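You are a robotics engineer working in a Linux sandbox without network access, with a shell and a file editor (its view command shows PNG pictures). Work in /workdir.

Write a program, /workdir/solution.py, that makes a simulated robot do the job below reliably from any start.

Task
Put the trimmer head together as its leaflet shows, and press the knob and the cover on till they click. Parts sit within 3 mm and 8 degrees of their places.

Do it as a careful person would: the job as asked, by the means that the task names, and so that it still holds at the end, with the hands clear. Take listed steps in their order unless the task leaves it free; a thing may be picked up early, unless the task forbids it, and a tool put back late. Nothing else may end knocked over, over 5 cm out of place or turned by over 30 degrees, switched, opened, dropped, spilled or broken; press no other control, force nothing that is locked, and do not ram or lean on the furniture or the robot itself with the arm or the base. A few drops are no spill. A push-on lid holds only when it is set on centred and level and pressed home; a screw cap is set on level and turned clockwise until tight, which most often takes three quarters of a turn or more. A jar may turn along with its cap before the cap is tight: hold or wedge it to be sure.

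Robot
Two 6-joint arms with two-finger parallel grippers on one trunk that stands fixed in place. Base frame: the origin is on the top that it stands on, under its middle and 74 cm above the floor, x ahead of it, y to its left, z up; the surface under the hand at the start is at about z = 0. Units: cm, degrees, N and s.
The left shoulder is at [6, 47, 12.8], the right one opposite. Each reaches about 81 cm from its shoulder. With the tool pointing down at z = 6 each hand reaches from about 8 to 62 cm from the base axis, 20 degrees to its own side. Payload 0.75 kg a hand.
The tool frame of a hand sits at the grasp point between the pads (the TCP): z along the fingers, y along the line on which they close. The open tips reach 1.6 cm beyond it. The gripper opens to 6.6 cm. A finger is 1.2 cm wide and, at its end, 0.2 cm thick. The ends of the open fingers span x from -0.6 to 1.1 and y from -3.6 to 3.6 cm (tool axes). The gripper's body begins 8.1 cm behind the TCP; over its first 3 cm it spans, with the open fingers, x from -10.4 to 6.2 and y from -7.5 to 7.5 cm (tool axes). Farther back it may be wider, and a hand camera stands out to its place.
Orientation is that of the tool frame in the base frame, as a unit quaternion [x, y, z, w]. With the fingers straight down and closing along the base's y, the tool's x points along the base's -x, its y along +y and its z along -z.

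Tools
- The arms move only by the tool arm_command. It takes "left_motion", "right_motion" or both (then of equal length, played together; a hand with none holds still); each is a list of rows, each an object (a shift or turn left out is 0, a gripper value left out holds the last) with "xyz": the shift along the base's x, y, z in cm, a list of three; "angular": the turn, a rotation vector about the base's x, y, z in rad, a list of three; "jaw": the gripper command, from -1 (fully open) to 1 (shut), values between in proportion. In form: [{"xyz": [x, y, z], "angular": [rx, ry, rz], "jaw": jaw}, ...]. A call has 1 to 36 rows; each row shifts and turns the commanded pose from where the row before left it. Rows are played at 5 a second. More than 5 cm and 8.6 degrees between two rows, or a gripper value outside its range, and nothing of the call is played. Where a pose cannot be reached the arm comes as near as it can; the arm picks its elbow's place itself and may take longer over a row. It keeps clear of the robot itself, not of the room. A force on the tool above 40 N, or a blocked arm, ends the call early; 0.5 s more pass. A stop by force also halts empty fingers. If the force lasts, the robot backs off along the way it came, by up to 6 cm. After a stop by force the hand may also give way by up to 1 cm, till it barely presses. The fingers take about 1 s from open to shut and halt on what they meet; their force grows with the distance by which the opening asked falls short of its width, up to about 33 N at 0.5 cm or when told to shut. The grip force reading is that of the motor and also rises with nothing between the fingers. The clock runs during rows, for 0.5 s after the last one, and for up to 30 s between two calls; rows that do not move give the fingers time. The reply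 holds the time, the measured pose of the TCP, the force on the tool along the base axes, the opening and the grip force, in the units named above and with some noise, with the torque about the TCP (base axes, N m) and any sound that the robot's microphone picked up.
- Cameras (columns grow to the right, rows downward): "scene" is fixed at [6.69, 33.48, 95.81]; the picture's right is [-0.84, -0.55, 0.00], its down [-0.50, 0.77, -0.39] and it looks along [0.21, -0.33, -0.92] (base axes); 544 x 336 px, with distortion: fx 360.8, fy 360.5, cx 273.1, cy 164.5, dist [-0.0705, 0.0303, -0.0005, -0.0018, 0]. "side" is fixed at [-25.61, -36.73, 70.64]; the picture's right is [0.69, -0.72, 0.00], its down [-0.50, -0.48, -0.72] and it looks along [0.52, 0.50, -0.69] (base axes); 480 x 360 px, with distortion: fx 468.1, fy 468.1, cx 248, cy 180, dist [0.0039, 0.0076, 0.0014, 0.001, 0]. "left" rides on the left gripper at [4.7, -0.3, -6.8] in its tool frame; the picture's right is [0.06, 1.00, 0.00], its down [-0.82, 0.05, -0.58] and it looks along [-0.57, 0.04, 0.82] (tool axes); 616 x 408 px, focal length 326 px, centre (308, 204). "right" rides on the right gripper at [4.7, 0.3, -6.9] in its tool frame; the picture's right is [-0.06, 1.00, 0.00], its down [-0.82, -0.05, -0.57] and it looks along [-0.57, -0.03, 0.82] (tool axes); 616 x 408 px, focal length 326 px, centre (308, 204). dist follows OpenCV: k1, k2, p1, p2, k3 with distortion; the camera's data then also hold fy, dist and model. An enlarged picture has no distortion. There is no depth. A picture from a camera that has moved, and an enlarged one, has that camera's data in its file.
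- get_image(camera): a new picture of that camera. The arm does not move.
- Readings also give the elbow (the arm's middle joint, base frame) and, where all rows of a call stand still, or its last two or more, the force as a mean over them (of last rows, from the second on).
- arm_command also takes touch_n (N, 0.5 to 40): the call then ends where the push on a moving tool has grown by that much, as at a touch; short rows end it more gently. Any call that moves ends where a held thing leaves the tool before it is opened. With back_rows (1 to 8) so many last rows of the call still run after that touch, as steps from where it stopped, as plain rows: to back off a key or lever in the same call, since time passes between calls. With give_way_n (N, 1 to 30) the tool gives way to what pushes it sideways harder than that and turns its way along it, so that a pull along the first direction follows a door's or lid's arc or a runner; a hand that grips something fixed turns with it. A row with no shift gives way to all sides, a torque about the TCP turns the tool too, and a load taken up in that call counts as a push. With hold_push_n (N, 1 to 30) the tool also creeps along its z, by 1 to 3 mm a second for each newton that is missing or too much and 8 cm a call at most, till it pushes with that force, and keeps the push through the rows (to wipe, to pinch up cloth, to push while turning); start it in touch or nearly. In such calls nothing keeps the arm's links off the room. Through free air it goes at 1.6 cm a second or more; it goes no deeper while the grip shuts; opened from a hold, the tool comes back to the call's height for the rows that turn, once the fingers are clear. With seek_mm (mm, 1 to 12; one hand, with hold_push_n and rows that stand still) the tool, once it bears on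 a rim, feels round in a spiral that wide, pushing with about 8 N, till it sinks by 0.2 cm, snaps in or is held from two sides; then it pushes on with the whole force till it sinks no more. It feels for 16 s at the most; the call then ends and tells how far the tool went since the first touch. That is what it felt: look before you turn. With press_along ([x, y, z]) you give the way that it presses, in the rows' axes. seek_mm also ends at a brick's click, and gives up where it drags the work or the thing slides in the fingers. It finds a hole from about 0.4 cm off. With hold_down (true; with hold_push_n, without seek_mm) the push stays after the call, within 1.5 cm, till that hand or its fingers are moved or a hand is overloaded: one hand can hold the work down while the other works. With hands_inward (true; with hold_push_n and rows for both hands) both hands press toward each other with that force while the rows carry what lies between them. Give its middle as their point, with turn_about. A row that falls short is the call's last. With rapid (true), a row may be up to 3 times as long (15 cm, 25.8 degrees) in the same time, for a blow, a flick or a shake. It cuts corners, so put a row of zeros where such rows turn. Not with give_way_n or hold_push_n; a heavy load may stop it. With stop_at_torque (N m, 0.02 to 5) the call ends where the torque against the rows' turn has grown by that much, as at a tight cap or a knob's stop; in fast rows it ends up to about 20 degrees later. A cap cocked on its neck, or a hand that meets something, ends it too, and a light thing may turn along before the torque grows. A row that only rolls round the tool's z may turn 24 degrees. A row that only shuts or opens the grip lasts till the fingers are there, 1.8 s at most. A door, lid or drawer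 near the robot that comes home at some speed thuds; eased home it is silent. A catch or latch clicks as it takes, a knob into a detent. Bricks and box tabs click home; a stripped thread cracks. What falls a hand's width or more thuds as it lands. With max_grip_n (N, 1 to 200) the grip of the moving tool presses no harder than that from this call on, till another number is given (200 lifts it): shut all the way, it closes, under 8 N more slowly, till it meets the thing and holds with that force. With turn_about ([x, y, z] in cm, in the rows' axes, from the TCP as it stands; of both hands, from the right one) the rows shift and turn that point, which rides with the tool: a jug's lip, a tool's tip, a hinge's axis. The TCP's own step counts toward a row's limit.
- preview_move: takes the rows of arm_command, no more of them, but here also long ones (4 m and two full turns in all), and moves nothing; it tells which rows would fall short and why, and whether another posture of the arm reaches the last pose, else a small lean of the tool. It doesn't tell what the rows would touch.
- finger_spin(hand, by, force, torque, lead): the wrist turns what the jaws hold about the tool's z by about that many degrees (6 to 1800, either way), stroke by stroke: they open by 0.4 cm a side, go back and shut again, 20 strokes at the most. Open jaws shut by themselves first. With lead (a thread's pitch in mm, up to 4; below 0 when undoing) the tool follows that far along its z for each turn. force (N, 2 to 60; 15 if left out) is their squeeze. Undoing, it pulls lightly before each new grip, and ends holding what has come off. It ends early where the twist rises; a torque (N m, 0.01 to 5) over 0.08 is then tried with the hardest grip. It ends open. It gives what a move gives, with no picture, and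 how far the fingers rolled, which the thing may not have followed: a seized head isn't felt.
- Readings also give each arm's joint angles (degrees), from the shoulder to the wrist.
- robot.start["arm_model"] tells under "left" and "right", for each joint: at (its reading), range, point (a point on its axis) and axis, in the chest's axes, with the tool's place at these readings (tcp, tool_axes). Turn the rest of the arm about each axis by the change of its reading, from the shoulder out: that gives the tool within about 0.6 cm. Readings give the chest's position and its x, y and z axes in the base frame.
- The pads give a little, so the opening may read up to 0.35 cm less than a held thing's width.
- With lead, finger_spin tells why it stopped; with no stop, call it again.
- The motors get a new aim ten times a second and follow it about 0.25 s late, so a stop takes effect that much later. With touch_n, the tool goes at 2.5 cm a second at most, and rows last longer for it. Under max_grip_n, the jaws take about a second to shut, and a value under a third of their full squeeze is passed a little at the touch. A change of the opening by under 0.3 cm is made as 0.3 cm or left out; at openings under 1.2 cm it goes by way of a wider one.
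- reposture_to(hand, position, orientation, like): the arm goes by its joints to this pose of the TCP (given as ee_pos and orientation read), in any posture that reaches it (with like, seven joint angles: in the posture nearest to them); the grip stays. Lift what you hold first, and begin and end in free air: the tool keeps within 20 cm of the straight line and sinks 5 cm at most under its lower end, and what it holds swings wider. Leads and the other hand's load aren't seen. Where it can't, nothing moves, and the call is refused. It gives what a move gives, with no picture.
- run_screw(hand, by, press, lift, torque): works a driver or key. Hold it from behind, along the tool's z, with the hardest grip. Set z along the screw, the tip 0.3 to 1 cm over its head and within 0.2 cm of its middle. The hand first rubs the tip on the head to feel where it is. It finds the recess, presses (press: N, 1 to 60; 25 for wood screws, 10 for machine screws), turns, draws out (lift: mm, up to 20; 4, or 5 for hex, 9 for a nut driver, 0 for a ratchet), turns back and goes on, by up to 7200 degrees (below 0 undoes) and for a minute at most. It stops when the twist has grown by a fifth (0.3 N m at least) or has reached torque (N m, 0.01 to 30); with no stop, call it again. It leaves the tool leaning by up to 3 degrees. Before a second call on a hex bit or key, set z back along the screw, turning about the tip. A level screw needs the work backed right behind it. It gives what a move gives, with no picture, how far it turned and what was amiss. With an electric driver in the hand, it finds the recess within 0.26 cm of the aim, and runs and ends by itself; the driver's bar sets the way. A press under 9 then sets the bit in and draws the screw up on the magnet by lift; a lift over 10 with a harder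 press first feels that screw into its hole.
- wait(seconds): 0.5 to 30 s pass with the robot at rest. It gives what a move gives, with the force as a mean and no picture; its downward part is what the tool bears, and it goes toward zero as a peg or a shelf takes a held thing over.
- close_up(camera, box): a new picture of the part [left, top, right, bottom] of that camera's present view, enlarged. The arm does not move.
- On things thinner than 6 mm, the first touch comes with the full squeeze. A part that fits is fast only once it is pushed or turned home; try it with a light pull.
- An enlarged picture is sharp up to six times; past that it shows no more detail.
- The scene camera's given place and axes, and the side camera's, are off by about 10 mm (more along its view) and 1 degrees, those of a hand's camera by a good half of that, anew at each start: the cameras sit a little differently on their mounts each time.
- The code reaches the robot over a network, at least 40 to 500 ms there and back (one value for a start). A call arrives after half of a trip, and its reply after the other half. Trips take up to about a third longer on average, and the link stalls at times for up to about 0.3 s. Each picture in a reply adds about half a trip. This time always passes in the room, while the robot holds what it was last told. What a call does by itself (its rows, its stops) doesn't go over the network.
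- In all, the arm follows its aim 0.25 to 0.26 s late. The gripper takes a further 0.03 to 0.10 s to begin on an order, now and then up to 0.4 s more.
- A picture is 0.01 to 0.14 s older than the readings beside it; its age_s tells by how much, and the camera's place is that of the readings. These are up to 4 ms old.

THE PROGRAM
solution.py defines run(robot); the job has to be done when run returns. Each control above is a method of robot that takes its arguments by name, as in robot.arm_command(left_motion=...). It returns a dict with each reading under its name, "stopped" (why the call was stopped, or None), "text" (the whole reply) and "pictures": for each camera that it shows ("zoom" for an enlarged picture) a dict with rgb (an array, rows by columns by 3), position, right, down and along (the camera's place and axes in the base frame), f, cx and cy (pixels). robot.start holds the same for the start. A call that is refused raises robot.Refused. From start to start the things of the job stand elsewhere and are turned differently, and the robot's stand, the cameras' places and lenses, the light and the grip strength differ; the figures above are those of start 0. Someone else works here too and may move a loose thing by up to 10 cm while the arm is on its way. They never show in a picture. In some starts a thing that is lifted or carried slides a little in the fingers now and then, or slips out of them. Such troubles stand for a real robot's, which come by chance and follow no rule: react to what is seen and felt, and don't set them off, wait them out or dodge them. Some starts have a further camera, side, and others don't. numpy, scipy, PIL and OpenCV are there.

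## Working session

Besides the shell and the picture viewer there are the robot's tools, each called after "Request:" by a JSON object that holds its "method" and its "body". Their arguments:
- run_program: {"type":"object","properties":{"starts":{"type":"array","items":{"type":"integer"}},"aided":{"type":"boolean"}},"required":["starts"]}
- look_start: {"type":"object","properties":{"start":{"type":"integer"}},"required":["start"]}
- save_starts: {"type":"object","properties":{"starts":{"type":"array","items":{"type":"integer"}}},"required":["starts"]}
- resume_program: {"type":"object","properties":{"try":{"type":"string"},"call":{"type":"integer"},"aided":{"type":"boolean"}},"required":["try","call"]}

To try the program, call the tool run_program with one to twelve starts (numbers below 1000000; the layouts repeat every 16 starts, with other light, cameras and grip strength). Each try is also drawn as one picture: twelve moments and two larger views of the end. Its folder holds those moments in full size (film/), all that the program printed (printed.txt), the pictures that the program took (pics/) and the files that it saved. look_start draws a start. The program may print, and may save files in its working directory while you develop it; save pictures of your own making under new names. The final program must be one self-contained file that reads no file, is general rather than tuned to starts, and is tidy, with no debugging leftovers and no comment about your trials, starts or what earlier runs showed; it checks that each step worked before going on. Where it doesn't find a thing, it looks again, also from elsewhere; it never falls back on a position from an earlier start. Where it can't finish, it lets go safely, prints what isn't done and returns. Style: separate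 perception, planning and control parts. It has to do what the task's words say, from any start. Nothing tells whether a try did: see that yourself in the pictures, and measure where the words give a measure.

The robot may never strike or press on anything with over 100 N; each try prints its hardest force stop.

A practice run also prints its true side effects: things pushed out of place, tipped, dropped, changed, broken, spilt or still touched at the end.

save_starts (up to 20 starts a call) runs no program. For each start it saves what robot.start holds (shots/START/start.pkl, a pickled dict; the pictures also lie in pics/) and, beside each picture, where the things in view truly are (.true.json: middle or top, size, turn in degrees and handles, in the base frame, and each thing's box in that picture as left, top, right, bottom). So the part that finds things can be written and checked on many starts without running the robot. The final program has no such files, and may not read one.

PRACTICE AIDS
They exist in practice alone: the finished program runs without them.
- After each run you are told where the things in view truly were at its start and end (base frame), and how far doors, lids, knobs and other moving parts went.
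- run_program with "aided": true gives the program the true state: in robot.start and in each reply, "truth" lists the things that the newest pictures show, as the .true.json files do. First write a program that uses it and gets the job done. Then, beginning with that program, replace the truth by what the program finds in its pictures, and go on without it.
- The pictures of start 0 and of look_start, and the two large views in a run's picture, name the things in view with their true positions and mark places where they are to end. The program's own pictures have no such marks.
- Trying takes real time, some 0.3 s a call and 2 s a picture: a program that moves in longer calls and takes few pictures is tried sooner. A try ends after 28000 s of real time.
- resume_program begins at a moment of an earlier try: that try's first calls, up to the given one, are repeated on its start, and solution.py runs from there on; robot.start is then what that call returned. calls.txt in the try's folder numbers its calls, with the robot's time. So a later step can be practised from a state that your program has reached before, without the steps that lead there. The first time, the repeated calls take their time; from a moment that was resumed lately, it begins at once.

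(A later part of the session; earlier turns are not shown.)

```bash
cd /workdir && cat src/a_geom.py src/b_shape.py src/c_parts.py
```

```text
import itertools
import re
from functools import cached_property, lru_cache, partial

import cv2
import numpy as np
from scipy.spatial.distance import cdist
from scipy.spatial.transform import Rotation

# ----------------------------------------------------------------------------
# Geometry: poses are 4 x 4 matrices, lengths are cm, angles are rad
# ----------------------------------------------------------------------------

DEG = np.pi / 180
UP = np.array([0.0, 0.0, 1.0])


def rot(vector):
    return cv2.Rodrigues(np.asarray(vector, float).reshape(3, 1))[0]


def rotvec(matrix):
    return Rotation.from_matrix(matrix).as_rotvec()


def pose(place=(0, 0, 0), turn=None):
    out = np.eye(4)
    out[:3, 3] = place
    if turn is not None:
        out[:3, :3] = turn
    return out


def upright(x, y, z=0.0, yaw=0.0):
    return pose((x, y, z), rot(UP * yaw))


def raised(a, height):
    return pose(UP * height) @ a


def inv(a):
    return pose(-a[:3, :3].T @ a[:3, 3], a[:3, :3].T)


def apply(a, points):
    return np.asarray(points, float) @ a[:3, :3].T + a[:3, 3]


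def twist(six):
    return pose(six[:3], rot(six[3:]))


def untwist(a):
    return np.r_[a[:3, 3], rotvec(a[:3, :3])]


def yaw_of(a):
    return np.arctan2(a[1, 0] - a[0, 1], a[0, 0] + a[1, 1])


def tilt_of(a):
    return np.arccos(np.clip(a[2, 2], -1, 1))


def lean_of(tool):
    return np.pi - tilt_of(tool)


def wrap(angle, period=2 * np.pi):
    return (angle + period / 2) % period - period / 2


def norm(vector):
    return float(np.linalg.norm(vector))


def unit(vector):
    vector = np.asarray(vector, float)
    return vector / np.maximum(np.linalg.norm(vector, axis=-1, keepdims=True), 1e-12)


def polar(radius, angle):
    return np.stack([radius * np.cos(angle), radius * np.sin(angle)], -1)


def lifted(points, z):
    points = np.asarray(points, float)
    return np.column_stack([points, np.broadcast_to(z, len(points))])


def squared_up(matrix):
    u, _, v = np.linalg.svd(matrix)
    return u @ v


def gap(a, b):
    """The shift and the turn, in the outer frame's axes, that take pose a to pose b."""
    return np.r_[b[:3, 3] - a[:3, 3], rotvec(b[:3, :3] @ a[:3, :3].T)]


def adjoint(a):
    """Carries a twist from a pose's own frame to the outer one."""
    out = np.zeros((6, 6))
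    out[:3, :3] = out[3:, 3:] = a[:3, :3]
    out[:3, 3:] = np.cross(a[:3, 3], a[:3, :3].T).T
    return out


class Shape:
    """A solid as a camera sees it: creases, round flanks, and faces that hide things."""

    def __init__(self):
        self.creases = np.zeros((0, 2, 3))
        self.flanks, self.wires = [], []
        self.faces = np.zeros((0, 3, 3))

    def line(self, points, closed=False):
        points = np.asarray(points, float)
        if closed:
            points = np.vstack([points, points[:1]])
        self.creases = np.vstack([self.creases, np.stack([points[:-1], points[1:]], 1)])

    def strip(self, a, b, closed=False):
        a, b = np.asarray(a, float), np.asarray(b, float)
        if closed:
            a, b = np.vstack([a, a[:1]]), np.vstack([b, b[:1]])
        self.faces = np.vstack([self.faces, np.stack([a[:-1], a[1:], b[1:]], 1),
                                np.stack([a[:-1], b[1:], b[:-1]], 1)])

    def prism(self, foot, top, lines=True, corners=None):
        """A convex solid between two outlines."""
        foot, top = np.asarray(foot, float), np.asarray(top, float)
        self.strip(foot, top, closed=True)
        for outline in (foot, top):
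            self.strip(outline[1:], outline[[0] * (len(outline) - 1)])
            if lines:
                self.line(outline, closed=True)
        if lines:
            for k in range(len(foot)) if corners is None else corners:
                self.line([foot[k], top[k]])

    def box(self, low, high, lines=True):
        outline = [(low[0], low[1]), (high[0], low[1]), (high[0], high[1]), (low[0], high[1])]
        self.prism(lifted(outline, low[2]), lifted(outline, high[2]), lines)

    def ring(self, radius, z):
        self.line(lifted(polar(radius, np.arange(72) * 5 * DEG), z), closed=True)

    def turned(self, profile, rings, flanks=()):
        """A solid of revolution from (radius, z) points; rings and flanks index into them."""
        around = np.arange(36) * 10 * DEG
        circles = [lifted(polar(r, around), z) for r, z in profile]
        for a, b in zip(circles, circles[1:]):
            self.strip(a, b, closed=True)
        for k in rings:
            self.ring(*profile[k])
        self.flanks += [(*profile[k], *profile[k + 1]) for k in flanks]

    def wire(self, points, radius):
        """A round wire that runs about level."""
        self.wires.append((points, radius))
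        across = unit(np.cross(np.gradient(points, axis=0), UP))
        lines = [points + 0.9 * radius * way for way in (across, UP, -across, -UP, across)]
        for a, b in zip(lines, lines[1:]):
            self.strip(a, b)

    def add(self, other, place):
        """Takes in another shape; one with round flanks must share this one's axis."""
        self.creases = np.vstack([self.creases, apply(place, other.creases)])
        self.faces = np.vstack([self.faces, apply(place, other.faces)])
        self.wires += [(apply(place, points), radius) for points, radius in other.wires]
        self.flanks += [(r0, z0 + place[2, 3], r1, z1 + place[2, 3]) for r0, z0, r1, z1 in other.flanks]

    def segments(self, eye):
        """The creases and the outlines of the round faces, for an eye in the shape's frame."""
        out = [self.creases]
        for points, radius in self.wires:
            across = radius * unit(np.cross(np.gradient(points, axis=0), points - eye))
            out += [np.stack([line[:-1], line[1:]], 1) for line in (points + across, points - across)]
        away, bearing = np.hypot(eye[0], eye[1]), np.arctan2(eye[1], eye[0])
        for r0, z0, r1, z1 in self.flanks:
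            ratio = (r0 + (r1 - r0) * (eye[2] - z0) / (z1 - z0)) / max(away, 1e-6)
            spread = np.arccos(np.clip(ratio, -1, 1))
            for angle in (bearing + spread, bearing - spread):
                foot = np.r_[polar(r0, angle), z0]
                out.append([[foot, np.r_[polar(r1, angle), z1] if abs(ratio) < 1 else foot]])
        return np.concatenate(out)


def housing_shape():
    """The x axis runs through the eyelet slots; the notches for the cover lie on the y axis."""
    shape, rim, floor = Shape(), 3.8, 0.4
    for mirror in [(1, 1), (1, -1), (-1, 1), (-1, -1)]:
        walls, slots, notches = [], [], []
        for radius, flat, corner, foot in [(5.2, 5.05, 1.24, 0), (4.8, 4.65, 1.19, floor)]:
            notch = np.arccos(1.06 / radius)
            arc = polar(radius, np.linspace(np.arctan2(corner, flat), notch, 14))
            walls.append(np.vstack([(flat, 0.74), arc]) * mirror)
            slots.append(np.array([(flat, 0), (flat, 0.74)]) * mirror)
            notches.append(polar(radius, np.linspace(np.pi / 2, notch, 4)) * mirror)
            for outline, top in [(walls[-1], rim), (slots[-1], 2.0), (notches[-1], 2.9)]:
                shape.strip(lifted(outline, top), lifted(outline, foot))
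                shape.line(lifted(outline, foot))
        for (outer, inner), top in [(walls, rim), (slots, 2.0), (notches, 2.9)]:
            shape.line(lifted(np.vstack([outer, inner[::-1]]), top), closed=top == rim)
            shape.strip(lifted(outer, top), lifted(inner, top))
            if top < rim:
                cheek = lifted([outer[-1], inner[-1]], top), lifted([outer[-1], inner[-1]], rim)
                shape.strip(*cheek)
                for edge in zip(*cheek):
                    shape.line(edge)
    shape.turned([(0, floor), (4.85, floor)], [])
    shape.flanks.append((5.2, 0, 5.2, 2.9))
    post = polar(0.855, np.arange(6) * 60 * DEG)
    shape.prism(lifted(post, floor), lifted(post, 1.38), lines=False)
    shape.line(lifted(post, 1.38), closed=True)
    shape.turned([(0.74, 1.38), (0.6, 1.56), (0, 1.56)], [1])
    return shape


def eyelet_shape():
    """Two flanges with a web between them; the line's hole runs along x."""
    shape = Shape()
    for x0, x1, half, corner in [(-0.24, 0.24, 0.705, 0.05), (0.24, 0.487, 1.0, 0.18), (-0.24, -0.487, 1.0, 0.18)]:
        centres = np.array([(1, 1), (-1, 1), (-1, -1), (1, -1)]) * (half - corner, 0.9 - corner) + (0, 0.9)
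        outline = np.vstack([polar(corner, (k + np.linspace(0, 1, 4)) * np.pi / 2) + c for k, c in enumerate(centres)])
        shape.prism(*(np.roll(lifted(outline, x), 1, axis=1) for x in (x0, x1)), corners=[])
        shape.wires += [(np.array([(x0, y, z), (x1, y, z)]), corner) for y, z in centres]
    for x in (-0.488, 0.488):
        shape.line(np.roll(lifted(polar(0.315, np.arange(24) * 15 * DEG) + (0, 0.9), x), 1, axis=1), closed=True)
    x, y, _ = shape.creases.mean(1).T
    flush = (np.abs(x) < 0.3) & (np.abs(y) < 0.1)
    shape.creases = shape.creases[~flush]
    return shape


def turned_shape(profile, rings, flanks):
    shape = Shape()
    shape.turned(profile, rings, flanks)
    return shape


def cover_shape():
    """The y axis runs through the two tabs and the pads that mark them."""
    shape = turned_shape([(2.305, 1.1), (4.9, 1.1), (4.9, 0.8), (5.2, 0.8), (5.2, 1.28), (2.7, 1.28), (2.7, 2.58),
                          (2.305, 2.58), (2.305, 1.1)], [0, 3, 4, 5, 6, 7], [3, 5])
    arc = np.linspace(-0.193, 0.193, 5) + np.pi / 2
    for side in (1, -1):
        shape.line(lifted(np.array([(0.67, 5.1), (0.67, 4.27), (-0.67, 4.27), (-0.67, 5.1)]) * side, 1.32))
        tab = np.vstack([polar(5.2, arc), polar(4.84, arc[::-1])]) * side
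        shape.prism(lifted(tab, 0), lifted(tab, 0.8), lines=False)
        shape.line(lifted(tab, 0), closed=True)
        for k in (0, 4, 5, 9):
            shape.line([[*tab[k], 0], [*tab[k], 0.8]])
    return shape


def spring_shape():
    shape, turns = Shape(), np.arange(73) / 12
    heights = np.interp(turns, [0, 0.917, 5.083, 6], [0.122, 0.305, 2.295, 2.478])
    shape.wire(lifted(polar(0.896, turns * 2 * np.pi), heights), 0.101)
    return shape


def hub_shape():
    return turned_shape([(0, 0), (1.3, 0), (1.3, 2.18), (1.14, 2.18), (1.054, 2.11), (1.054, 1.41), (0, 1.41)],
                        [1, 2, 3, 4, 5], [1])


def spool_shape():
    return turned_shape([(0, 3), (1.364, 3), (1.364, 0.16), (1.51, 0), (4.15, 0), (4.15, 0.32), (3.8, 0.32), (3.8, 2.3),
                         (4.15, 2.3), (4.15, 2.61), (1.7, 2.61), (1.7, 4.17), (1.55, 4.32), (0, 4.32)],
                        [2, 3, 4, 5, 8, 9, 10, 11, 12], [4, 8, 10])


def knob_shape():
    return turned_shape([(0, 1.7), (1.75, 1.7), (1.75, 0), (2.6, 0), (2.6, 0.19), (2.2, 0.19), (2.2, 2.3), (2.046, 2.62),
                         (1.2, 2.76), (0, 2.8)], [3, 4, 5, 7], [3, 5, 6])


def finger_shape(opening):
    """Both fingers, in the tool's frame."""
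    shape = Shape()
    for side in (1, -1):
        def point(x, up, out=0.0):
            return x, side * (0.506 * opening - 0.027 + 0.099 * up + out), 1.6 - up

        def section(up, half, thick):
            return np.array([point(half, up), point(-half, up), point(-half, up, thick), point(half, up, thick)])

        tip, knuckle = section(0, 0.507, 0.163), section(4, 1.62, 1.6)
        shape.prism(tip, knuckle, lines=False)
        shape.line(tip, closed=True)
        for k in (0, 1, 3):
            shape.line([tip[k], knuckle[k]])
        shape.line([point(0.63, 3.98, -0.002), point(0, 1.78, -0.002), point(-1.11, 5.78, -0.002)])
        sections = [knuckle, section(4.9, 1.9, 2.05), section(5.5, 2.8, 2.3), section(7.5, 2.9, 2.2)]
        for a, b in zip(sections, sections[1:]):
            shape.prism(a, b, lines=False)
    slant = pose((0.36, 0, 1.6), rot([0, 4.4 * DEG, 0])) @ pose((0, 0, -1.6))
    shape.faces, shape.creases = apply(slant, shape.faces), apply(slant, shape.creases)
    return shape


def hand_hull(opening):
    """Points all over the hand's outside, in the tool's frame."""
    sections = [(0, 0.51, 0.16), (0.7, 0.7, 0.41), (1.4, 0.9, 0.67), (2.2, 1.12, 0.95), (3, 1.35, 1.24), (4, 1.62, 1.6),
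                (5.5, 2.8, 2.3), (7.5, 2.9, 2.2)]
    points = [(0.36 - 0.077 * up + along * half, side * (opening / 2 + 0.1 * up + out), 1.6 - up)
              for up, half, thick in sections for along in (-1, 0, 1) for side in (1, -1) for out in (0, thick)]
    for xs, ys, zs in [((-3.5, 0, 3.5), (-7.7, -4, 0, 4, 7.7), (-7.8, -12)), ((-10.6, -7), (-2.7, 2.7), (-9, -14)),
                       ((4, 6.4), (-1.4, 1.4), (-6, -9)), ((-4.5, 4.5), (-4.5, 4.5), (-17, -23))]:
        points += itertools.product(xs, ys, zs)
    return np.array(points)


TIP = np.array([0.33, 0, 1.6])
WIDEST = 6.6


class Grasp:
    """A way to hold a part: its pose in the tool's frame, its width between the pads, and how ill it suits."""

    ONLY_TO_MOVE = 12.0

    def __init__(self, tips, width, yaw, lean, play, cost):
        turn = rot(UP * yaw) @ rot([0, lean, 0]) @ np.diag([-1.0, 1, -1])
        self.hold = inv(pose(np.add(tips, 0.4 * abs(np.sin(lean)) * UP) - turn @ TIP, turn))
        self.width, self.opening, self.cost = width, min(width + 2 * play, WIDEST), cost
        self.fits = cost < self.ONLY_TO_MOVE


def grasps(tips, width, yaws=(0,), most=50, play=1.0, cost=0.0):
    """Grasps that lean by up to so many degrees about the line on which the fingers close."""
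    return [Grasp(tips, width, yaw * DEG, lean * DEG, play, cost) for yaw in yaws for lean in range(-most, most + 1, 10)]


def spins(count):
    return [upright(0, 0, 0, 2 * np.pi * k / count) for k in range(count)]


class Kind:
    """A kind of part.

    bulk: rings (inner radius, outer radius, foot, top) that enclose it
    alike: the poses in which it is the same as in its own
    period: the turn about its axis after which it looks the same; None for any
    seats: its poses in the housing's frame
    entry: how far above its seat it first meets the other parts
    turns: the turns about its axis, in degrees, to try while it is held up on the way in
    lean: by how many degrees the tool may lean while it is fitted
    grip: the force that it is held with
    """

    def __init__(self, name, shape, colour, bulk, alike, holds, period=None, seats=(), entry=0.0, turns=(0, 0),
                 lean=20, grip=15, flips=False, clicks=False):
        self.name, self.shape, self.colour, self.bulk = name, shape, colour, np.array(bulk, float)
        self.grasps, self.period, self.seats, self.entry = holds, period, seats, entry
        self.turns, self.lean, self.grip, self.clicks = np.radians(turns), lean * DEG, grip, clicks
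        self.radius, self.height = self.bulk[:, 1].max(), self.bulk[:, 3].max()
        self.middle = UP * self.height / 2
        flip = pose(UP * self.height, rot([np.pi, 0, 0]))
        self.alike = alike + [flip @ other for other in alike] * flips
        self.hull = np.vstack([lifted(polar(radius, np.arange(16) * np.pi / 8), z)
                               for _, radius, foot, top in bulk for z in (foot, top)] + [np.zeros(3)])

    def resting(self, at, turn=np.eye(3)):
        """Its pose on the bench, turned like this and with its middle over a point."""
        return pose(np.r_[at[:2] - (turn @ self.middle)[:2], -self.lowest(pose(turn=turn))], turn)

    def lowest(self, place):
        return place[2, 3] + (self.shape.faces @ place[2, :3]).min()

    def highest(self, place):
        return place[2, 3] + (self.shape.faces @ place[2, :3]).max()

    def standing(self, at):
        """Guesses at its pose when upright; large parts need but one, since their round edges fit in any turn."""
        yaws = np.arange(12) * self.period / 12 if self.period and self.radius < 3 else [0.0]
        return [upright(at[0], at[1], 0, yaw) for yaw in yaws]

    def toppled(self, at):
        """Guesses at its pose when it has fallen over."""
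        side = rot([0, np.pi / 2, 0])
        if self is EYELET:
            turns = [(side, 12, np.pi), (rot([np.pi / 2, 0, 0]), 12, np.pi)]
        elif self is SPRING:
            turns = [(side @ spin[:3, :3], 12, np.pi) for spin in spins(3)]
        else:
            turns = [(side @ side, 1, 0), (side, 24, 2 * np.pi)] if self.radius < 3 else []
        return [self.resting(at, rot(UP * span * k / count) @ turn) for turn, count, span in turns for k in range(count)]


HOUSING = Kind("housing", housing_shape(), "black", [(4.65, 5.2, 0, 3.8), (0, 5.2, 0, 0.4), (0, 0.86, 0, 1.56)], spins(2),
               sum((grasps([*polar(5.0, at * DEG), 2.1], 0.4, [at + 90, at - 90], 30, 0.7) for at in (30, 58, 122, 150)), []),
               np.pi)
EYELET = Kind("eyelet", eyelet_shape(), "metal", [(0, 1.0, 0, 1.8)], spins(2),
              grasps(0.6 * UP, 0.975, [90]) + grasps(0.6 * UP, 2.0) + grasps(0.6 * UP, 1.15, [72, 108], cost=Grasp.ONLY_TO_MOVE), np.pi,
              [upright(4.85, 0, 2.0), upright(-4.85, 0, 2.0)], 1.8, lean=30, flips=True)
HUB = Kind("hub", hub_shape(), "metal", [(0, 1.3, 0, 2.2)], spins(24), grasps(0.8 * UP, 2.6, play=0.8),
           None, [upright(0, 0, 0.4)], 1.16, [turn + past for turn in range(-30, 31, 6) for past in (3, 0)], grip=28)
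SPRING = Kind("spring", spring_shape(), "metal", [(0, 1.0, 0, 2.6)], spins(24), grasps(1.2 * UP, 2.0, play=0.8),
              2 * np.pi, [upright(0, 0, 1.81)], 0.77, flips=True)
SPOOL = Kind("spool", spool_shape(), "white", [(0, 4.15, 0, 2.6), (0, 1.7, 0, 4.3)], spins(24), grasps(2.95 * UP, 3.4, most=40),
             None, [upright(0, 0, 0.95)], 3.46, (0, 6, -6, 6, -6))
KNOB = Kind("knob", knob_shape(), "orange", [(0, 2.6, 0, 0.2), (0, 2.2, 0, 2.8)], spins(24), grasps(0.9 * UP, 4.4),
            None, [upright(0, 0, 3.56)], 1.75, clicks=True)
COVER = Kind("cover", cover_shape(), "blue", [(0, 5.2, 0, 1.3), (0, 2.7, 0, 2.6)], spins(2),
             grasps(1.6 * UP, 5.4, (0, 30, 150), 40) + grasps(1.6 * UP, 5.4, (60, 90, 120), 40, cost=2), np.pi,
             [upright(0, 0, 3.0)], 2.3, (0, 1.5, -1.5, 3, -3), clicks=True)
LEAFLET_HALF_WIDTH, LEAFLET_HEIGHT, LEAFLET_SLOPE = 21.0, 26.5, 0.506
STEPS = [(kind, seat) for kind in (EYELET, HUB, SPRING, SPOOL, KNOB, COVER) for seat in kind.seats]
```

```bash
cd /workdir && cat src/h_bench.py
```

```text
# ----------------------------------------------------------------------------
# Planning
# ----------------------------------------------------------------------------

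class Part:
    """A part that lies loose at `rest`, sits in the housing at `seat`, or, with neither, is held or yet to be found."""

    def __init__(self, kind, housing=None):
        self.kind, self.housing = kind, housing
        self.rest = self.seat = self.last = None
        self.searches, self.tried = 0, []

    def lies(self, place):
        """Notes where it rests, and takes it to stand flat on the top if it nearly does."""
        flat = tilt_of(place) < 1.6 * DEG and abs(place[2, 3]) < 0.2
        self.rest, self.seat = upright(*place[:2, 3], 0, yaw_of(place)) if flat else place, None
        self.last, self.searches = apply(place, self.kind.middle), 0

    @property
    def place(self):
        if self.seat is None:
            return self.rest
        return None if self.housing.rest is None else self.housing.rest @ self.seat


class Bench:
    """What is known of the things on the bench."""

    POST = np.array([(0, 6, 0, 10), (0, 3.5, 0, 80)], float)
    ARM_BASE = np.array([(0, 10.9, 0, 8), (0, 8.8, 0, 18)], float)

    def __init__(self, shoulders):
        self.housing = Part(HOUSING)
        self.parts = [self.housing] + [Part(kind, self.housing) for kind, _ in STEPS]
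        self.fixtures = [(np.eye(4), self.POST)] + [(upright(*at[:2]), self.ARM_BASE) for at in shoulders]
        self.leaflet, self.bumps = None, np.zeros((0, 2))

    @property
    def seated(self):
        return [part for part in self.parts if part.seat is not None]

    @property
    def missing(self):
        return [part for part in self.parts if part.seat is None and part.rest is None]

    def loose(self, kind):
        return [part for part in self.parts if part.kind is kind and part.rest is not None]

    def astray(self, part):
        """Whether a loose part lies in or on the housing."""
        return norm((part.last - self.housing.last)[:2]) < HOUSING.radius + part.kind.radius - 0.5

    def steps_left(self):
        return [(kind, seat) for kind, seat in STEPS
                if not any(part.kind is kind and norm(part.seat[:2, 3] - seat[:2, 3]) < 2 for part in self.seated)]

    def shape_of(self, part):
        """A part's shape, the housing's together with all that sits in it."""
        if part is not self.housing:
            return part.kind.shape
        shape = Shape()
        for kind, place in [(HOUSING, np.eye(4))] + [(other.kind, other.seat) for other in self.seated]:
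            shape.add(kind.shape, place)
        return shape

    def others(self, part):
        """The parts in known places, less this one and what sits in it."""
        return [other for other in self.parts if other.place is not None and other is not part
                and not (part is self.housing and other.seat is not None)]

    def around(self, point, part=None):
        """The kinds and poses of the other parts near a point."""
        return [(other.kind, other.place) for other in self.others(part) if norm(other.place[:3, 3] - point) < 16]

    def vacant(self, point, eye):
        """Whether an eye sees a point of the top rather than something that is known."""
        line = point + np.outer(np.arange(0, 45, 1.5), unit(eye[:3, 3] - point))
        return self.gaps(line)[1:].min() > 0.5

    def gaps(self, points, skip=None):
        """How far each point is from the top, the leaflet and each other thing: a row for each thing."""
        rows = [points[:, 2]]
        if self.leaflet is not None:
            x, y, z = apply(inv(self.leaflet), points).T
            rows.append(np.max([(LEAFLET_SLOPE * z - x) / np.hypot(1, LEAFLET_SLOPE), np.abs(y) - LEAFLET_HALF_WIDTH,
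                                z - LEAFLET_HEIGHT, x - 20], axis=0) - 0.7)
        for place, bulk in self.fixtures + [(part.place, part.kind.bulk) for part in self.others(skip)]:
            x, y, z = apply(inv(place), points).T[:, :, None]
            inner, outer, foot, top = bulk.T
            across = np.maximum(np.where(inner > 0, inner - np.hypot(x, y), -np.inf), np.hypot(x, y) - outer)
            along = np.maximum(foot - z, z - top)
            outside = np.hypot(np.maximum(across, 0), np.maximum(along, 0))
            rows.append((outside + np.minimum(np.maximum(across, along), 0)).min(1))
        return np.array(rows)


def hand_down(yaw, lean=(0, 0)):
    """The tool's axes with the fingers down, turned by yaw, and then leant about the base's x and y."""
    return rot([*lean, 0]) @ rot(UP * yaw) @ np.diag([-1.0, 1, -1])


def ranked(options):
    """Options of the form (cost, ...), the cheapest first and without the impossible ones."""
    return sorted((option for option in options if np.isfinite(option[0])), key=lambda option: option[0])


class Planner:
    """Chooses arms, grasps, viewpoints and ways that the arms can reach and that keep clear of things."""

    RELAY, OVER_ALL = 7.0, 7.0

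    def __init__(self, bench, arms):
        self.bench, self.arms = bench, arms

    def cost(self, arm, tool, hull, skip=None, rise=0.0, room=0.1, margin=1.0):
        """How awkward a pose is, from which the tool must be able to rise by `rise`."""
        angles = arm.angles_for(tool, margin) if lean_of(tool) < 62 * DEG else None
        above = arm.angles_for(raised(tool, rise), margin) if rise and angles is not None else angles
        if above is None:
            return np.inf
        gaps = self.bench.gaps(apply(tool, hull), skip).min(1)
        if gaps.min() < room:
            return np.inf
        stretch = max(0.0, 45 * DEG - above[2]) / (12 * DEG)
        return ((lean_of(tool) / 0.22) ** 2 + (angles[5] / 1.8) ** 2 + stretch ** 2
                + 1.5 * (np.maximum(room + 1.8 - gaps[1:], 0) ** 2).sum())

    def outlooks(self, arm, point, distance, slant=25 * DEG, room=2.5, sways=(0,)):
        """Poses in which the hand's camera sees a point from a distance, `slant` off the tool's axis."""
        out = point[:2] - arm.chain.shoulder[:2]
        bearing = np.arctan2(out[1], out[0])
        ray = np.array([-np.sin(slant), 0, np.cos(slant)])
        hull, options = hand_hull(WIDEST), []
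        for yaw, reach, sway in itertools.product(np.arange(-150, 151, 30), (-20, 0, 15, 30, 45), sways):
            turn = hand_down(bearing + yaw * DEG, polar(reach * DEG, bearing - np.pi / 2) + polar(sway * DEG, bearing))
            tool = pose(point - turn @ (arm.calibration.mount[:3, 3] + distance * ray), turn)
            oblique = np.arccos(-(turn @ ray)[2])
            if apply(tool, hull)[:, 2].min() > self.OVER_ALL:
                options.append((self.cost(arm, tool, hull, room=room) + (oblique / 0.4) ** 2, tool))
        return ranked(options)

    def outlook(self, point, distances, arms=None, **how):
        """The best arm and pose for a look at a point, from the first distance that allows one."""
        for distance in distances:
            for _, arm, tool in ranked((cost, arm, tool) for arm in arms or self.arms
                                       for cost, tool in self.outlooks(arm, point, distance, **how)[:1]):
                return arm, tool
        return None, None

    def picks(self, part):
        """Each arm's best poses for each grasp of a loose part."""
        options, rise, skip = [], part.kind.height / 2 + 2, None if part is self.bench.housing else part
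        for arm, grasp in itertools.product(self.arms, part.kind.grasps):
            hull, extra = hand_hull(grasp.opening), grasp.cost + 1.5 * part.tried.count((arm, grasp))
            tools = [part.rest @ alike @ inv(grasp.hold) for alike in part.kind.alike]
            options += ranked((self.cost(arm, tool, hull, skip, rise) + extra, arm, grasp, tool) for tool in tools)[:2]
        return ranked(options)

    def seating(self, arm, part, hold, width, seat, held=False):
        """The cost of fitting a part that is held like this, and its best pose in the housing's frame.

        A hold that is only planned must leave a margin for how it will turn out.
        """
        kind, hull, options = part.kind, hand_hull(width), []
        lean, room, margin = (45 * DEG, -0.25, 0.0) if held else (kind.lean + DEG, 0.05, 1.0)
        for alike in kind.alike:
            tools = [self.bench.housing.rest @ seat @ alike @ upright(0, 0, 0, turn) @ inv(hold)
                     for turn in {min(kind.turns), max(kind.turns)}]
            if lean_of(tools[0]) < lean:
                cost = max(self.cost(arm, tool, hull, part, kind.entry + 2.5, room, margin) for tool in tools)
                options.append((cost, seat @ alike))
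        return (ranked(options) or [(np.inf, None)])[0]

    def fitters(self, part, seat):
        """The arms that can fit a part, with what that costs each of them."""
        level = [grasp for grasp in part.kind.grasps if lean_of(grasp.hold) < part.kind.lean + DEG and grasp.fits]
        costs = {arm: min(self.seating(arm, part, grasp.hold, grasp.width, seat)[0] for grasp in level) for arm in self.arms}
        return {arm: cost for arm, cost in costs.items() if np.isfinite(cost)}

    def stagings(self, part, fitters):
        """Free places on the bench from which one of the fitters goes on with ease, the best first."""
        x, y = (axis.ravel() for axis in np.meshgrid(np.arange(12, 50, 1.5), np.arange(-36, 36.1, 1.5)))
        spots = lifted(np.column_stack([x, y]), 1.0)
        free = self.bench.gaps(spots, part)[1:].min(0)
        if len(self.bench.bumps):
            free = np.minimum(free, np.linalg.norm(spots[:, None, :2] - self.bench.bumps, axis=2).min(1) + 1)
        free -= part.kind.radius
        extent = 5.0 if part.kind is HOUSING else 0.0
        strain = np.min([self.strain(arm, spots, extent) + cost for arm, cost in fitters.items()], axis=0)
        costs = strain + np.maximum(4.5 - free, 0) ** 2 + np.linalg.norm(spots - self.bench.housing.last, axis=1) / 15
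        return [(cost, spot[:2]) for cost, spot in ranked(zip(np.where(free > 1.5, costs, np.inf), spots))]

    @staticmethod
    def strain(arm, spots, extent):
        out = spots[:, :2] - arm.chain.shoulder[:2]
        reach = np.linalg.norm(out, axis=1)
        swing = np.abs(np.arctan2(out[:, 1], out[:, 0])) + extent / reach
        beyond = np.max([reach + extent - 51, 28 - reach + extent, (swing - 66 * DEG) * reach, 0 * reach], axis=0)
        return np.where(beyond < 6, (beyond / 3) ** 2, np.inf)

    def staging(self, arm, part, hold, opening, fitters, keep_off=0.0):
        """Where a held part can be stood upright for one of these arms to take it on; None if nowhere."""
        hull, options = hand_hull(opening), []
        stands = [spin @ alike for spin in spins(12) for alike in part.kind.alike if alike[0, 0] > 0.999]
        steep = min(lean_of(stand @ inv(hold)) for stand in stands) - 35 * DEG
        reached = [option for option in self.stagings(part, fitters)
                   if norm(option[1] - arm.chain.shoulder[:2]) < 58 + 20 * np.sin(steep + 35 * DEG)
                   and norm(option[1] - self.bench.housing.last[:2]) >= keep_off]
        for cost, spot in reached[:60:2]:
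            for stand in stands:
                place = upright(*spot) @ stand
                if steep > 0:
                    place = self.tipped(part.kind, place, place @ inv(hold), min(steep, 18 * DEG))
                options.append((cost + self.cost(arm, place @ inv(hold), hull, part, 2.5), place))
        return (ranked(options) or [(np.inf, None)])[0][1]

    def refuge(self, arm):
        """Where to put a load down again: where it was taken from, if that is still fit for it."""
        load, housing = arm.load, self.bench.housing
        hull, home = hand_hull(load.width + 1.4), upright(*load.origin[:2, 3])
        keep_off = load.part.kind.radius + HOUSING.radius + (10.5 if housing.rest is None else 1)
        if norm(home[:2, 3] - housing.last[:2]) > keep_off:
            places = [home @ spin @ inv(home) @ load.origin for spin in spins(12)]
            for _, place in ranked((self.cost(arm, place @ inv(load.hold), hull, rise=2), place) for place in places):
                return place
        return self.staging(arm, load.part, load.hold, load.width + 1.4, {arm: 0}, keep_off)

    @staticmethod
    def tipped(kind, place, tool, angle):
        """A part's pose on the edge of its foot, tipped so that the tool leans less."""
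        tipped = pose(place[:3, 3], rot(unit(np.cross(tool[:3, 2], -UP)) * angle) @ place[:3, :3])
        return raised(tipped, -apply(tipped, kind.hull)[:, 2].min())

    def routes(self, part, seat, fitters):
        """The picks of a part from which it can go on, to its seat or else by way of a staging place."""
        options, most = [], min(fitters.values()) + self.RELAY
        for cost, arm, grasp, tool in self.picks(part):
            onward = self.seating(arm, part, grasp.hold, grasp.width, seat)[0] if seat is not None and grasp.fits else np.inf
            options.append((cost + min(onward, most), arm, grasp, tool, onward < most))
        for _, arm, grasp, tool, direct in ranked(options):
            if direct or self.staging(arm, part, grasp.hold, grasp.opening, fitters) is not None:
                yield arm, grasp, tool, direct

    def way(self, arm, goal, hull, skip=None):
        """The joint angles at the corners of the lowest way to a pose that keeps its distance from all things."""
        def gaps(angles):
            return self.bench.gaps(apply(arm.calibration.tool(angles), hull), skip).min(1)

        def above(angles, height):
            tool = arm.calibration.tool(angles)
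            rise = height - apply(tool, hull)[:, 2].min()
            inward = unit((arm.chain.shoulder - tool[:3, 3]) * (1, 1, 0))
            higher = (arm.angles_for(pose(UP * rise + inward * back) @ tool, 0.5) for back in range(20) if rise > 0.3)
            return next((other for other in higher if other is not None), angles)

        start, end = arm.angles, arm.solve(goal)
        nearest = np.minimum(gaps(start), gaps(end))
        need, options = np.r_[min(nearest[0], self.OVER_ALL), np.minimum(nearest[1:], 2.0)] - 0.2, []
        for height in (0, 3.5, 5, 6.5, 8.5, 11, 15, 20, 28):
            corners = [start, above(start, height), above(end, height), end]
            path = [angles for a, b in zip(corners, corners[1:]) for angles in arm.between(a, b, 1.8)]
            options.append((max((need - gaps(angles)).max() for angles in path), corners))
            if options[-1][0] <= 0:
                break
        corners = ranked(options)[0][1]
        return [b for a, b in zip(corners, corners[1:]) if b is not a]
```

```bash
cd /workdir && cat src/i_arm.py src/j_scout.py
```

```text
# ----------------------------------------------------------------------------
# Control
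# ----------------------------------------------------------------------------

class Setback(Exception):
    """Something went otherwise than planned; the job looks again and goes on."""


class Blocked(Setback):
    """An arm met something, or couldn't go where it was sent."""


class Stuck(Exception):
    """The job can't go on."""


class Load:
    """A part in the fingers, with its pose in the tool's frame and the place that it was taken from."""

    def __init__(self, part, hold, width):
        self.part, self.hold, self.width, self.origin = part, hold, width, part.rest


class Arm:
    """Moves one arm so that its tool truly gets where it should, in spite of the joints' friction."""

    GRAIN = np.radians([0.2, 0.25, 0.25, 0, 0, 0])
    STIFFNESS = np.array([4300, 26500, 22700, 1040, 3700, 1040])
    LOW, HIGH = np.radians([-75, -41, 22, -82, 18, -164]), np.radians([75, 69, 168, 82, 124, 164])
    MARGIN = np.radians([1.5, 2, 8, 2, 2, 4])
    FLICK = np.radians([0, 0, 0, 0, 0, 1.5])

    def __init__(self, robot, side):
        self.robot, self.side, self.chain = robot, side, Chain(robot.start, side)
        self.take(robot.start)
        self.clicks, self.refused, self.load = 0, [], None
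        self.aim = self.angles + self.sag(self.angles)
        tool = self.chain.at(self.aim)
        plumb = self.chain.solve(pose(tool[:3, 3], hand_down(yaw_of(tool[:3, :3] @ hand_down(0)))))
        if lean_of(tool) < 3 * DEG and plumb is not None:
            self.aim = plumb
        told = Picture(robot.start["pictures"][side]).told
        self.calibration = Calibration(self.chain, inv(self.chain.at(self.angles)) @ told)

    def take(self, reply):
        self.reply, self.angles = reply, self.chain.read(reply, self.side)
        self.opening = reply[self.side + "_gripper_width"]

    @property
    def tool(self):
        return self.calibration.tool(self.angles)

    def hull(self, opening=None):
        """Points all over the hand and what it holds, in the tool's frame."""
        hand = hand_hull(max(self.opening, opening or 0))
        return hand if self.load is None else np.vstack([hand, apply(self.load.hold, self.load.part.kind.hull)])

    @staticmethod
    def lever(angles):
        """How far the wrist is from the shoulder, seen from above."""
        return 30.6 * np.sin(angles[1] + 0.195) + 30 * np.sin(angles[1] + angles[2])

    def sag(self, angles):
        """How far the aim must lie above the joints to bear the arm's weight."""
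        return np.radians([0, 0.3 - 0.031 * self.lever(angles), -0.55, 0, 0, 0])

    def lag(self, angles):
        """How far the aim must lead the joints to overcome their friction."""
        return np.radians([0.25, max(0.013 * self.lever(angles), 0.3), 0.32, 0, 0, 0])

    def angles_for(self, tool, margin=1.0):
        """The joint angles for a pose, if it lies within the arm's range by a margin."""
        angles, spare = self.calibration.angles(tool), margin * self.MARGIN
        if angles is None or (angles < self.LOW + spare).any() or (angles > self.HIGH - spare).any():
            return None
        return None if any(np.abs(angles - other).max() < 8 * DEG for other in self.refused) else angles

    def between(self, a, b, pace, easing=False):
        """Joint angles from a to b, with the wrist going steadily round the shoulder."""
        chain, zeros = self.chain, self.calibration.zeros
        x, y, z = np.transpose([apply(chain.at(angles + zeros), chain.wrist) - chain.shoulder for angles in (a, b)])
        first, last = np.column_stack([np.hypot(x, y), np.arctan2(y, x), z])
        length = max(norm((last - first) * (1, first[0], 1)), norm(gap(chain.at(a), chain.at(b))[:3]))
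        count = int((1.3 if easing else 1) * max(length / pace, np.abs(b - a).max() / 0.13)) + 1
        shares, path = np.arange(1, count + 1) / count, []
        for share in np.sin(shares * np.pi / 2) if easing else shares:
            blend, (radius, bearing, height) = a + share * (b - a), first + share * (last - first)
            turn = chain.at(blend + zeros)[:3, :3]
            angles = chain.solve(pose(chain.shoulder + np.r_[polar(radius, bearing), height] - turn @ chain.wrist, turn))
            path.append(blend if angles is None else blend + wrap(angles - zeros - blend))
        return path

    def play(self, aims, opening=None, **options):
        """Sends joint aims as rows."""
        rows = []
        for aim in aims:
            step = gap(self.chain.at(self.aim), self.chain.at(aim))
            pieces = int(max(norm(step[:3]) / 4.9, norm(step[3:]) / 0.145)) + 1
            rows += [{"xyz": (step[:3] / pieces).tolist(), "angular": (step[3:] / pieces).tolist()}] * pieces
            self.aim = aim
        if opening is not None:
            rows[0] = dict(rows[0], jaw=float(np.clip(1 - 2 * opening / WIDEST, -1, 1)))
        for first in range(0, len(rows), 36):
            self.take(self.robot.arm_command(**{self.side + "_motion": rows[first:first + 36]}, **options))
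            self.clicks += bool(re.search("heard:.*(snap|click)", self.reply["text"]))
            if self.load and self.opening < self.load.width - 0.4:
                self.lose()
            if self.reply["stopped"] or "out of reach" in self.reply["text"]:
                self.aim = self.angles + self.sag(self.angles)
                raise Blocked(f"the {self.side} arm stopped: {self.reply['stopped'] or 'out of reach'}")

    def lose(self):
        """Notes that the load has left the fingers."""
        load, self.load = self.load, None
        load.part.last, load.part.searches = apply(self.tool, TIP), 1
        self.aim = self.angles + self.sag(self.angles)
        raise Setback(f"the {load.part.kind.name} slipped out of the fingers")

    def follow(self, path, opening=None, free=True):
        """Takes the joints along a path, each led by as much as its friction holds it back.

        Rows are steps, so the robot's aim is known only by reckoning; in free air, what the joints miss corrects it.
        """
        steps = np.diff([self.angles, *path], axis=0)
        ways = np.sign(steps) * (np.abs(steps).sum(0) > self.GRAIN)
        aims = [angles + self.sag(angles) + self.lag(angles) * way for angles, way in zip(path, ways)]
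        self.play(aims + [aims[-1] + self.FLICK, aims[-1]], opening)
        if free:
            telling = np.r_[np.abs(ways[-1, :3]), 1, 1, 1]
            self.aim = self.aim - 0.35 * telling * np.clip(path[-1] - self.angles, -2.5 * DEG, 2.5 * DEG)

    def travel(self, corners, pace=3.5, opening=None, free=True):
        legs = zip([self.angles] + corners, corners)
        self.follow([angles for a, b in legs for angles in self.between(a, b, pace, easing=True)], opening, free)

    def solve(self, target):
        angles = self.calibration.angles(target)
        if angles is None:
            raise Setback(f"a pose is beyond the {self.side} arm")
        return angles

    def go(self, target, pace, opening=None, free=True):
        self.travel([self.solve(target)], pace, opening, free)

    def rise(self, height, pace=0.8):
        """Goes straight up, or as nearly so as the arm's length allows."""
        inward = unit((self.chain.shoulder - self.tool[:3, 3]) * (1, 1, 0))
        targets = [pose(height * (UP + inward * back)) @ self.tool for back in np.arange(0, 1.5, 0.1)]
        self.go(next((target for target in targets if self.angles_for(target, 0) is not None), targets[0]), pace)

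    def trimmed(self, target, point):
        """Angles for a pose, with the wrist making up for steps too small for the large joints."""
        goal = self.solve(target)
        stuck = np.where(np.abs(goal - self.angles) > self.GRAIN, 0, self.angles - goal)
        jacobian = self.chain.jacobian(goal, point)[[0, 1, 5]]
        return goal + stuck - np.r_[0, 0, 0, np.linalg.lstsq(jacobian[:, 3:], jacobian @ stuck, rcond=None)[0]]

    def miss(self, target, point=TIP):
        return apply(target, point) - apply(self.tool, point)

    def settle(self, target, point=TIP, within=0.1, height=0.25, tries=8, free=True):
        """Corrects till a point of the tool is where the pose has it."""
        for _ in range(tries):
            miss = self.miss(target, point)
            if norm(miss[:2]) < within and abs(miss[2]) < height:
                break
            self.follow([self.trimmed(target, point)], free=free)

    def press(self, target, point, force):
        """Pushes straight down at a point of the tool, by aiming each joint beyond the pose as its spring needs."""
        angles = self.solve(target)
        torques = -force * self.chain.jacobian(angles, point)[2]
        aim = angles + self.sag(angles) + torques / self.STIFFNESS + self.lag(angles) * np.clip(torques / 50, -1, 1)
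        self.play([self.aim + share * (aim - self.aim) for share in (0.34, 0.67, 1, 1)])

    def jaws(self, opening, force=200):
        self.play([self.aim] * 6, opening, max_grip_n=force)


class Scout:
    """Takes the cameras to where they can find the parts, and keeps the bench's record up to date."""

    GRID = [(x, y * side, 1.0) for x, y in [(28, 0), (30, 22), (42, 0), (14, 12), (44, 24), (16, 32), (30, 42), (4, 24), (54, 12),
                                            (48, 44)] for side in (1, -1)]
    DISTANCES = [(32, 26, 20, 40), (27, 33, 21, 40), (22, 28, 36)]

    def __init__(self, robot):
        self.robot = robot
        self.arms = [Arm(robot, side) for side in ("left", "right")]
        self.bench = Bench([arm.chain.shoulder for arm in self.arms])
        self.planner = Planner(self.bench, self.arms)
        self.survey = Survey([arm.calibration for arm in self.arms])
        self.fixed = [camera for camera in ("scene", "side") if camera in robot.start["pictures"]]
        self.charts, self.calibrated = [], False

    def park(self, arm):
        goal = pose(np.r_[arm.chain.shoulder[:2] + (22, 0), 28], hand_down(0))
        if norm(gap(arm.tool, goal)[:3]) > 5:
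            arm.travel(self.planner.way(arm, goal, arm.hull()))

    def move(self, arm, goal, opening=None, skip=None, pace=3.5):
        for other in self.arms:
            if other is not arm:
                self.park(other)
        corners = self.planner.way(arm, goal, arm.hull(opening), skip)
        try:
            arm.travel(corners, pace, opening)
        except Blocked:
            arm.refused.append(corners[-1])
            raise

    def look_at(self, point, distances, arms=None, **how):
        """A sight of a point from the best place that an arm reaches, or None."""
        arm, tool = self.planner.outlook(point, distances, arms, **how)
        if arm is None:
            return None
        self.move(arm, tool, WIDEST)
        return Sight(arm)

    def overview(self):
        """Looks at the bench with the fixed cameras, the arms out of their way."""
        for arm in self.arms:
            self.park(arm)
        pictures = [Picture(self.robot.get_image(camera=camera)["pictures"][camera]) for camera in self.fixed]
        self.charts = [Chart(picture, picture.told) for picture in pictures]
        self.bench.bumps = self.charts[0].bumps()

    def patches(self, chart, colour):
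        return [point for point in chart.patches(colour) if self.bench.vacant(point, chart.eye)]

    def leads(self, parts):
        """Points to look at for missing parts: where they last were, where their colours show, then everywhere."""
        yield from [part.last * (1, 1, 0) + UP for part in parts if part.last is not None]
        if all(part.place is not None for part in parts):
            return
        self.overview()
        for rank in range(6):
            for chart, colour in itertools.product(self.charts, dict.fromkeys(part.kind.colour for part in parts)):
                if any(part.rest is None and part.kind.colour == colour for part in parts):
                    yield from self.patches(chart, colour)[rank:rank + 1]
        yield from np.array(self.GRID)

    def sweep(self, parts, distances, arms=None):
        """Sights of one lead after another, till these parts are found."""
        sights = []
        for point in self.leads(parts):
            if all(part.place is not None for part in parts):
                return
            ring = point + lifted(polar(5.0, np.arange(8) * np.pi / 4), 0)
            if not any(sight.shows(ring).all() and norm(point - sight.eye[:3, 3]) < 42 for sight in sights):
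                sight = self.look_at(point, distances, arms, slant=15 * DEG)
                if sight:
                    sights.append(sight)
                    yield sight

    def prepare(self):
        """Finds the leaflet and the housing, and learns from the housing how the arms' readings err."""
        for arm in self.arms:
            self.survey.add(arm.calibration, None, Sight(arm).fit_fingers())
        self.overview()
        self.bench.leaflet = find_leaflet(self.charts)
        first = self.spot_housing()
        arms = sorted(self.arms, key=lambda arm: arm.side != first.side)
        stays = [self.calibrate(arm, 5) for arm in arms]
        for arm in arms:
            if self.survey.merge(*stays[-2:]):
                break
            stays.append(self.calibrate(arm, 2))
        self.bench.housing.lies(stays[-1].level)
        self.measure_leaflet()
        self.calibrated = True

    def spot_housing(self, arms=None):
        """Finds the housing with a camera whose pose is known but roughly, and gives the sight that showed it."""
        housing = self.bench.housing
        housing.rest = None
        for distances in self.DISTANCES:
            for sight in self.sweep([housing], distances, arms):
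                for point in self.patches(sight.chart(), HOUSING.colour)[:3]:
                    fit = self.fit_housing(sight, upright(*point[:2]), 3.0)
                    if fit:
                        housing.lies(Stay(fit.found).level)
                        return sight
        raise Stuck("the housing is nowhere to be seen")

    @staticmethod
    def fit_housing(sight, guess, doubt):
        guesses = [raised(guess, z) for z in ((-1.5, -0.5, 0.5, 1.5) if doubt > 2 else (0,))]
        fit = sight.find(HOUSING, guesses, doubt, UNKNOWN, any_turn=doubt > 2)
        return fit if fit.share > 0.62 and fit.count > 100 else None

    def calibrate(self, arm, count):
        """Looks at the housing with the wrist in postures as different as may be, and gives its latest stay."""
        housing, used, stay, views = self.bench.housing, [], None, []
        for _ in range(count + 7):
            views = views or [(cost, tool, arm.angles_for(tool)) for distance in (19, 25, 32, 40) for cost, tool
                              in self.planner.outlooks(arm, housing.last, distance, 18 * DEG, 4, (-15, 0, 15))]
            if not views:
                break
            _, tool, angles = max(views, key=lambda view: -view[0] / 12 + min(
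                [norm((view[2] - other) * (1, 1, 1, 2, 2, 0.7)) for other in used], default=0))
            used.append(angles)
            self.move(arm, tool, WIDEST)
            sight = Sight(arm)
            fit = self.fit_housing(sight, stay.place, 1.5) if stay else self.fit_housing(sight, housing.rest, 4.5)
            if fit is None:
                self.spot_housing([arm])
                stay, views, count = None, [], count + bool(stay)
                continue
            stay = stay or Stay(fit.found)
            fit.place = min((fit.place @ alike for alike in HOUSING.alike),
                            key=lambda place: norm(gap(sight.eye @ place, stay.place)[3:]))
            self.survey.add(arm.calibration, sight.angles, fit, stay)
            housing.lies(stay.level)
            count -= 1
            if count == 0:
                return stay
        raise Setback(f"the {arm.side} hand's camera doesn't get to see the housing")

    def measure_leaflet(self):
        """Looks at the corners of the leaflet's foot from near by."""
        rough = self.bench.leaflet
        points = np.array([(44, 15, 0), (44, -15, 0)]) if rough is None else apply(
            rough, [(0, side * (LEAFLET_HALF_WIDTH - 4), 0) for side in (-1, 1)])
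        sights = [self.look_at(point, (32, 38), slant=15 * DEG, room=4) for point in points]
        found = find_leaflet([sight.chart() for sight in sights if sight])
        if rough is None or found is not None and norm(found[:3, 3] - rough[:3, 3]) < 8:
            self.bench.leaflet = found

    def scan(self, sight):
        """Notes the missing parts that a sight shows on the bench."""
        bench, chart = self.bench, sight.chart()
        for colour in dict.fromkeys(part.kind.colour for part in bench.missing):
            kinds = list(dict.fromkeys(part.kind for part in bench.parts if part.kind.colour == colour))
            ring = lifted(polar(kinds[0].radius, np.arange(12) * np.pi / 6), 0)
            for point in self.patches(chart, colour)[:6]:
                wanted = [part for part in bench.missing if part.kind in kinds]
                if not wanted or norm(point - sight.eye[:3, 3]) > 48 or sight.shows(point + ring).mean() < 0.8:
                    continue
                fit = sight.identify(point, kinds, bench.around(point), {HOUSING: bench.shape_of(bench.housing)},
                                     any(part.searches > 1 for part in wanted))
                for part in wanted:
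                    if fit and fit.kind is part.kind and bench.vacant(apply(fit.found, part.kind.middle), sight.eye):
                        part.lies(fit.found)

    def rummage(self, part):
        """Looks for a missing part in and on the housing."""
        bench, housing, kind = self.bench, self.bench.housing, part.kind
        sight = self.look_at(housing.last, (21, 25, 30))
        if sight is None or not self.measure(sight, housing, 1.2, any_turn=True):
            return
        others, fits = bench.around(housing.last, part), []
        seats = [seat for other, seat in bench.steps_left() if other is kind]
        for seat in seats:
            guesses = [housing.rest @ raised(seat, z) @ spin for z in (0, kind.entry / 2, kind.entry)
                       for spin in kind.standing((0, 0))]
            fits.append(sight.find(kind, guesses, 1.2, PROPPED, others, any_turn=True))
        for point in apply(housing.rest, lifted(polar(2.9, np.arange(8) * np.pi / 4), 1.4)) if kind.radius < 2 else ():
            fits.append(sight.identify(point, [kind], others, {}, True, floor=0.4))
        fits = [fit for fit in fits if fit and fit.share > CERTAIN and fit.count >= ENOUGH
                and all(norm(fit.found[:3, 3] - place[:3, 3]) > 0.7 or other is not kind for other, place in others)]
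        if fits:
            part.lies(max(fits, key=lambda fit: fit.evidence).found)
            for seat in seats:
                if not kind.clicks and sight.agree(kind, housing.rest @ seat, part.rest):
                    part.rest, part.seat = None, seat

    def seek(self):
        """Looks for the missing parts that it hasn't yet given up on; tells whether there were any."""
        bench = self.bench
        parts = [part for part in bench.missing if part.searches < len(self.DISTANCES)]
        distances = self.DISTANCES[min((part.searches for part in parts), default=0)]
        for part in parts:
            part.searches += 1
            if part.searches > 1 and part.last is not None and bench.housing.rest is not None:
                self.rummage(part)
        for sight in self.sweep(parts, distances):
            self.scan(sight)
        return bool(parts)

    def sits(self, arm, part):
        """Tells whether a part shows in its seat, or gives None if no view shows the seat."""
        housing, verdict = self.bench.housing, None
        for distances in ((21, 25, 30), (17, 28, 34)):
            sight = self.look_at((housing.last + part.last) / 2, distances, [arm])
            if sight and self.measure(sight, housing, 1.2, any_turn=True):
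                fit = sight.find(part.kind, [part.place], 0.1, SEATED, self.bench.around(housing.last, part))
                if fit.share > SURE and sight.agree(part.kind, part.place, fit.found):
                    return True
                verdict = False if fit.count >= ENOUGH else verdict
        return verdict

    def measure(self, sight, part, doubt, load=None, any_turn=False):
        """Measures a resting part anew; tells whether it is still there, or gives None if it is hidden."""
        others = self.bench.around(part.last, part) + ([(load.part.kind, sight.tool @ load.hold)] if load else [])
        spread = TRACKED if part.rest[2, 3] == 0 else PROPPED
        shifts = lifted(polar(0.5, np.arange(6) * np.pi / 3), 0) if part.kind is HOUSING else []
        guesses = [part.rest] + [pose(shift) @ part.rest for shift in shifts]
        fit = sight.find(part.kind, guesses, doubt, spread, others, self.bench.shape_of(part), any_turn=any_turn)
        if fit.count < ENOUGH * (2 if part.kind is HOUSING else 1):
            return None
        if fit.share > SURE:
            part.lies(fit.found)
        return fit.share > SURE

    def measure_hold(self, sight, load):
        """Measures how a part lies in the fingers, in which it may have slid; tells whether it is still there."""
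        kind, known = load.part.kind, sight.tool @ load.hold
        others = self.bench.around(known[:3, 3])
        swung = [known @ pose(turn=rot(load.hold[1, :3] * lean * DEG)) for lean in (0, -12, 12)] + [raised(known, -1.1)]
        slid_fit = sight.find(kind, swung, 0.7, HELD, others, any_turn=True)
        fit = sight.find(kind, [known], 0.05, HELD, others, picture=slid_fit.picture, any_turn=True)
        fit = slid_fit if slid_fit.share > fit.share + 0.04 else fit
        if fit.share < SURE - 0.1:
            return False
        load.hold = inv(sight.tool) @ fit.found
        return True
```

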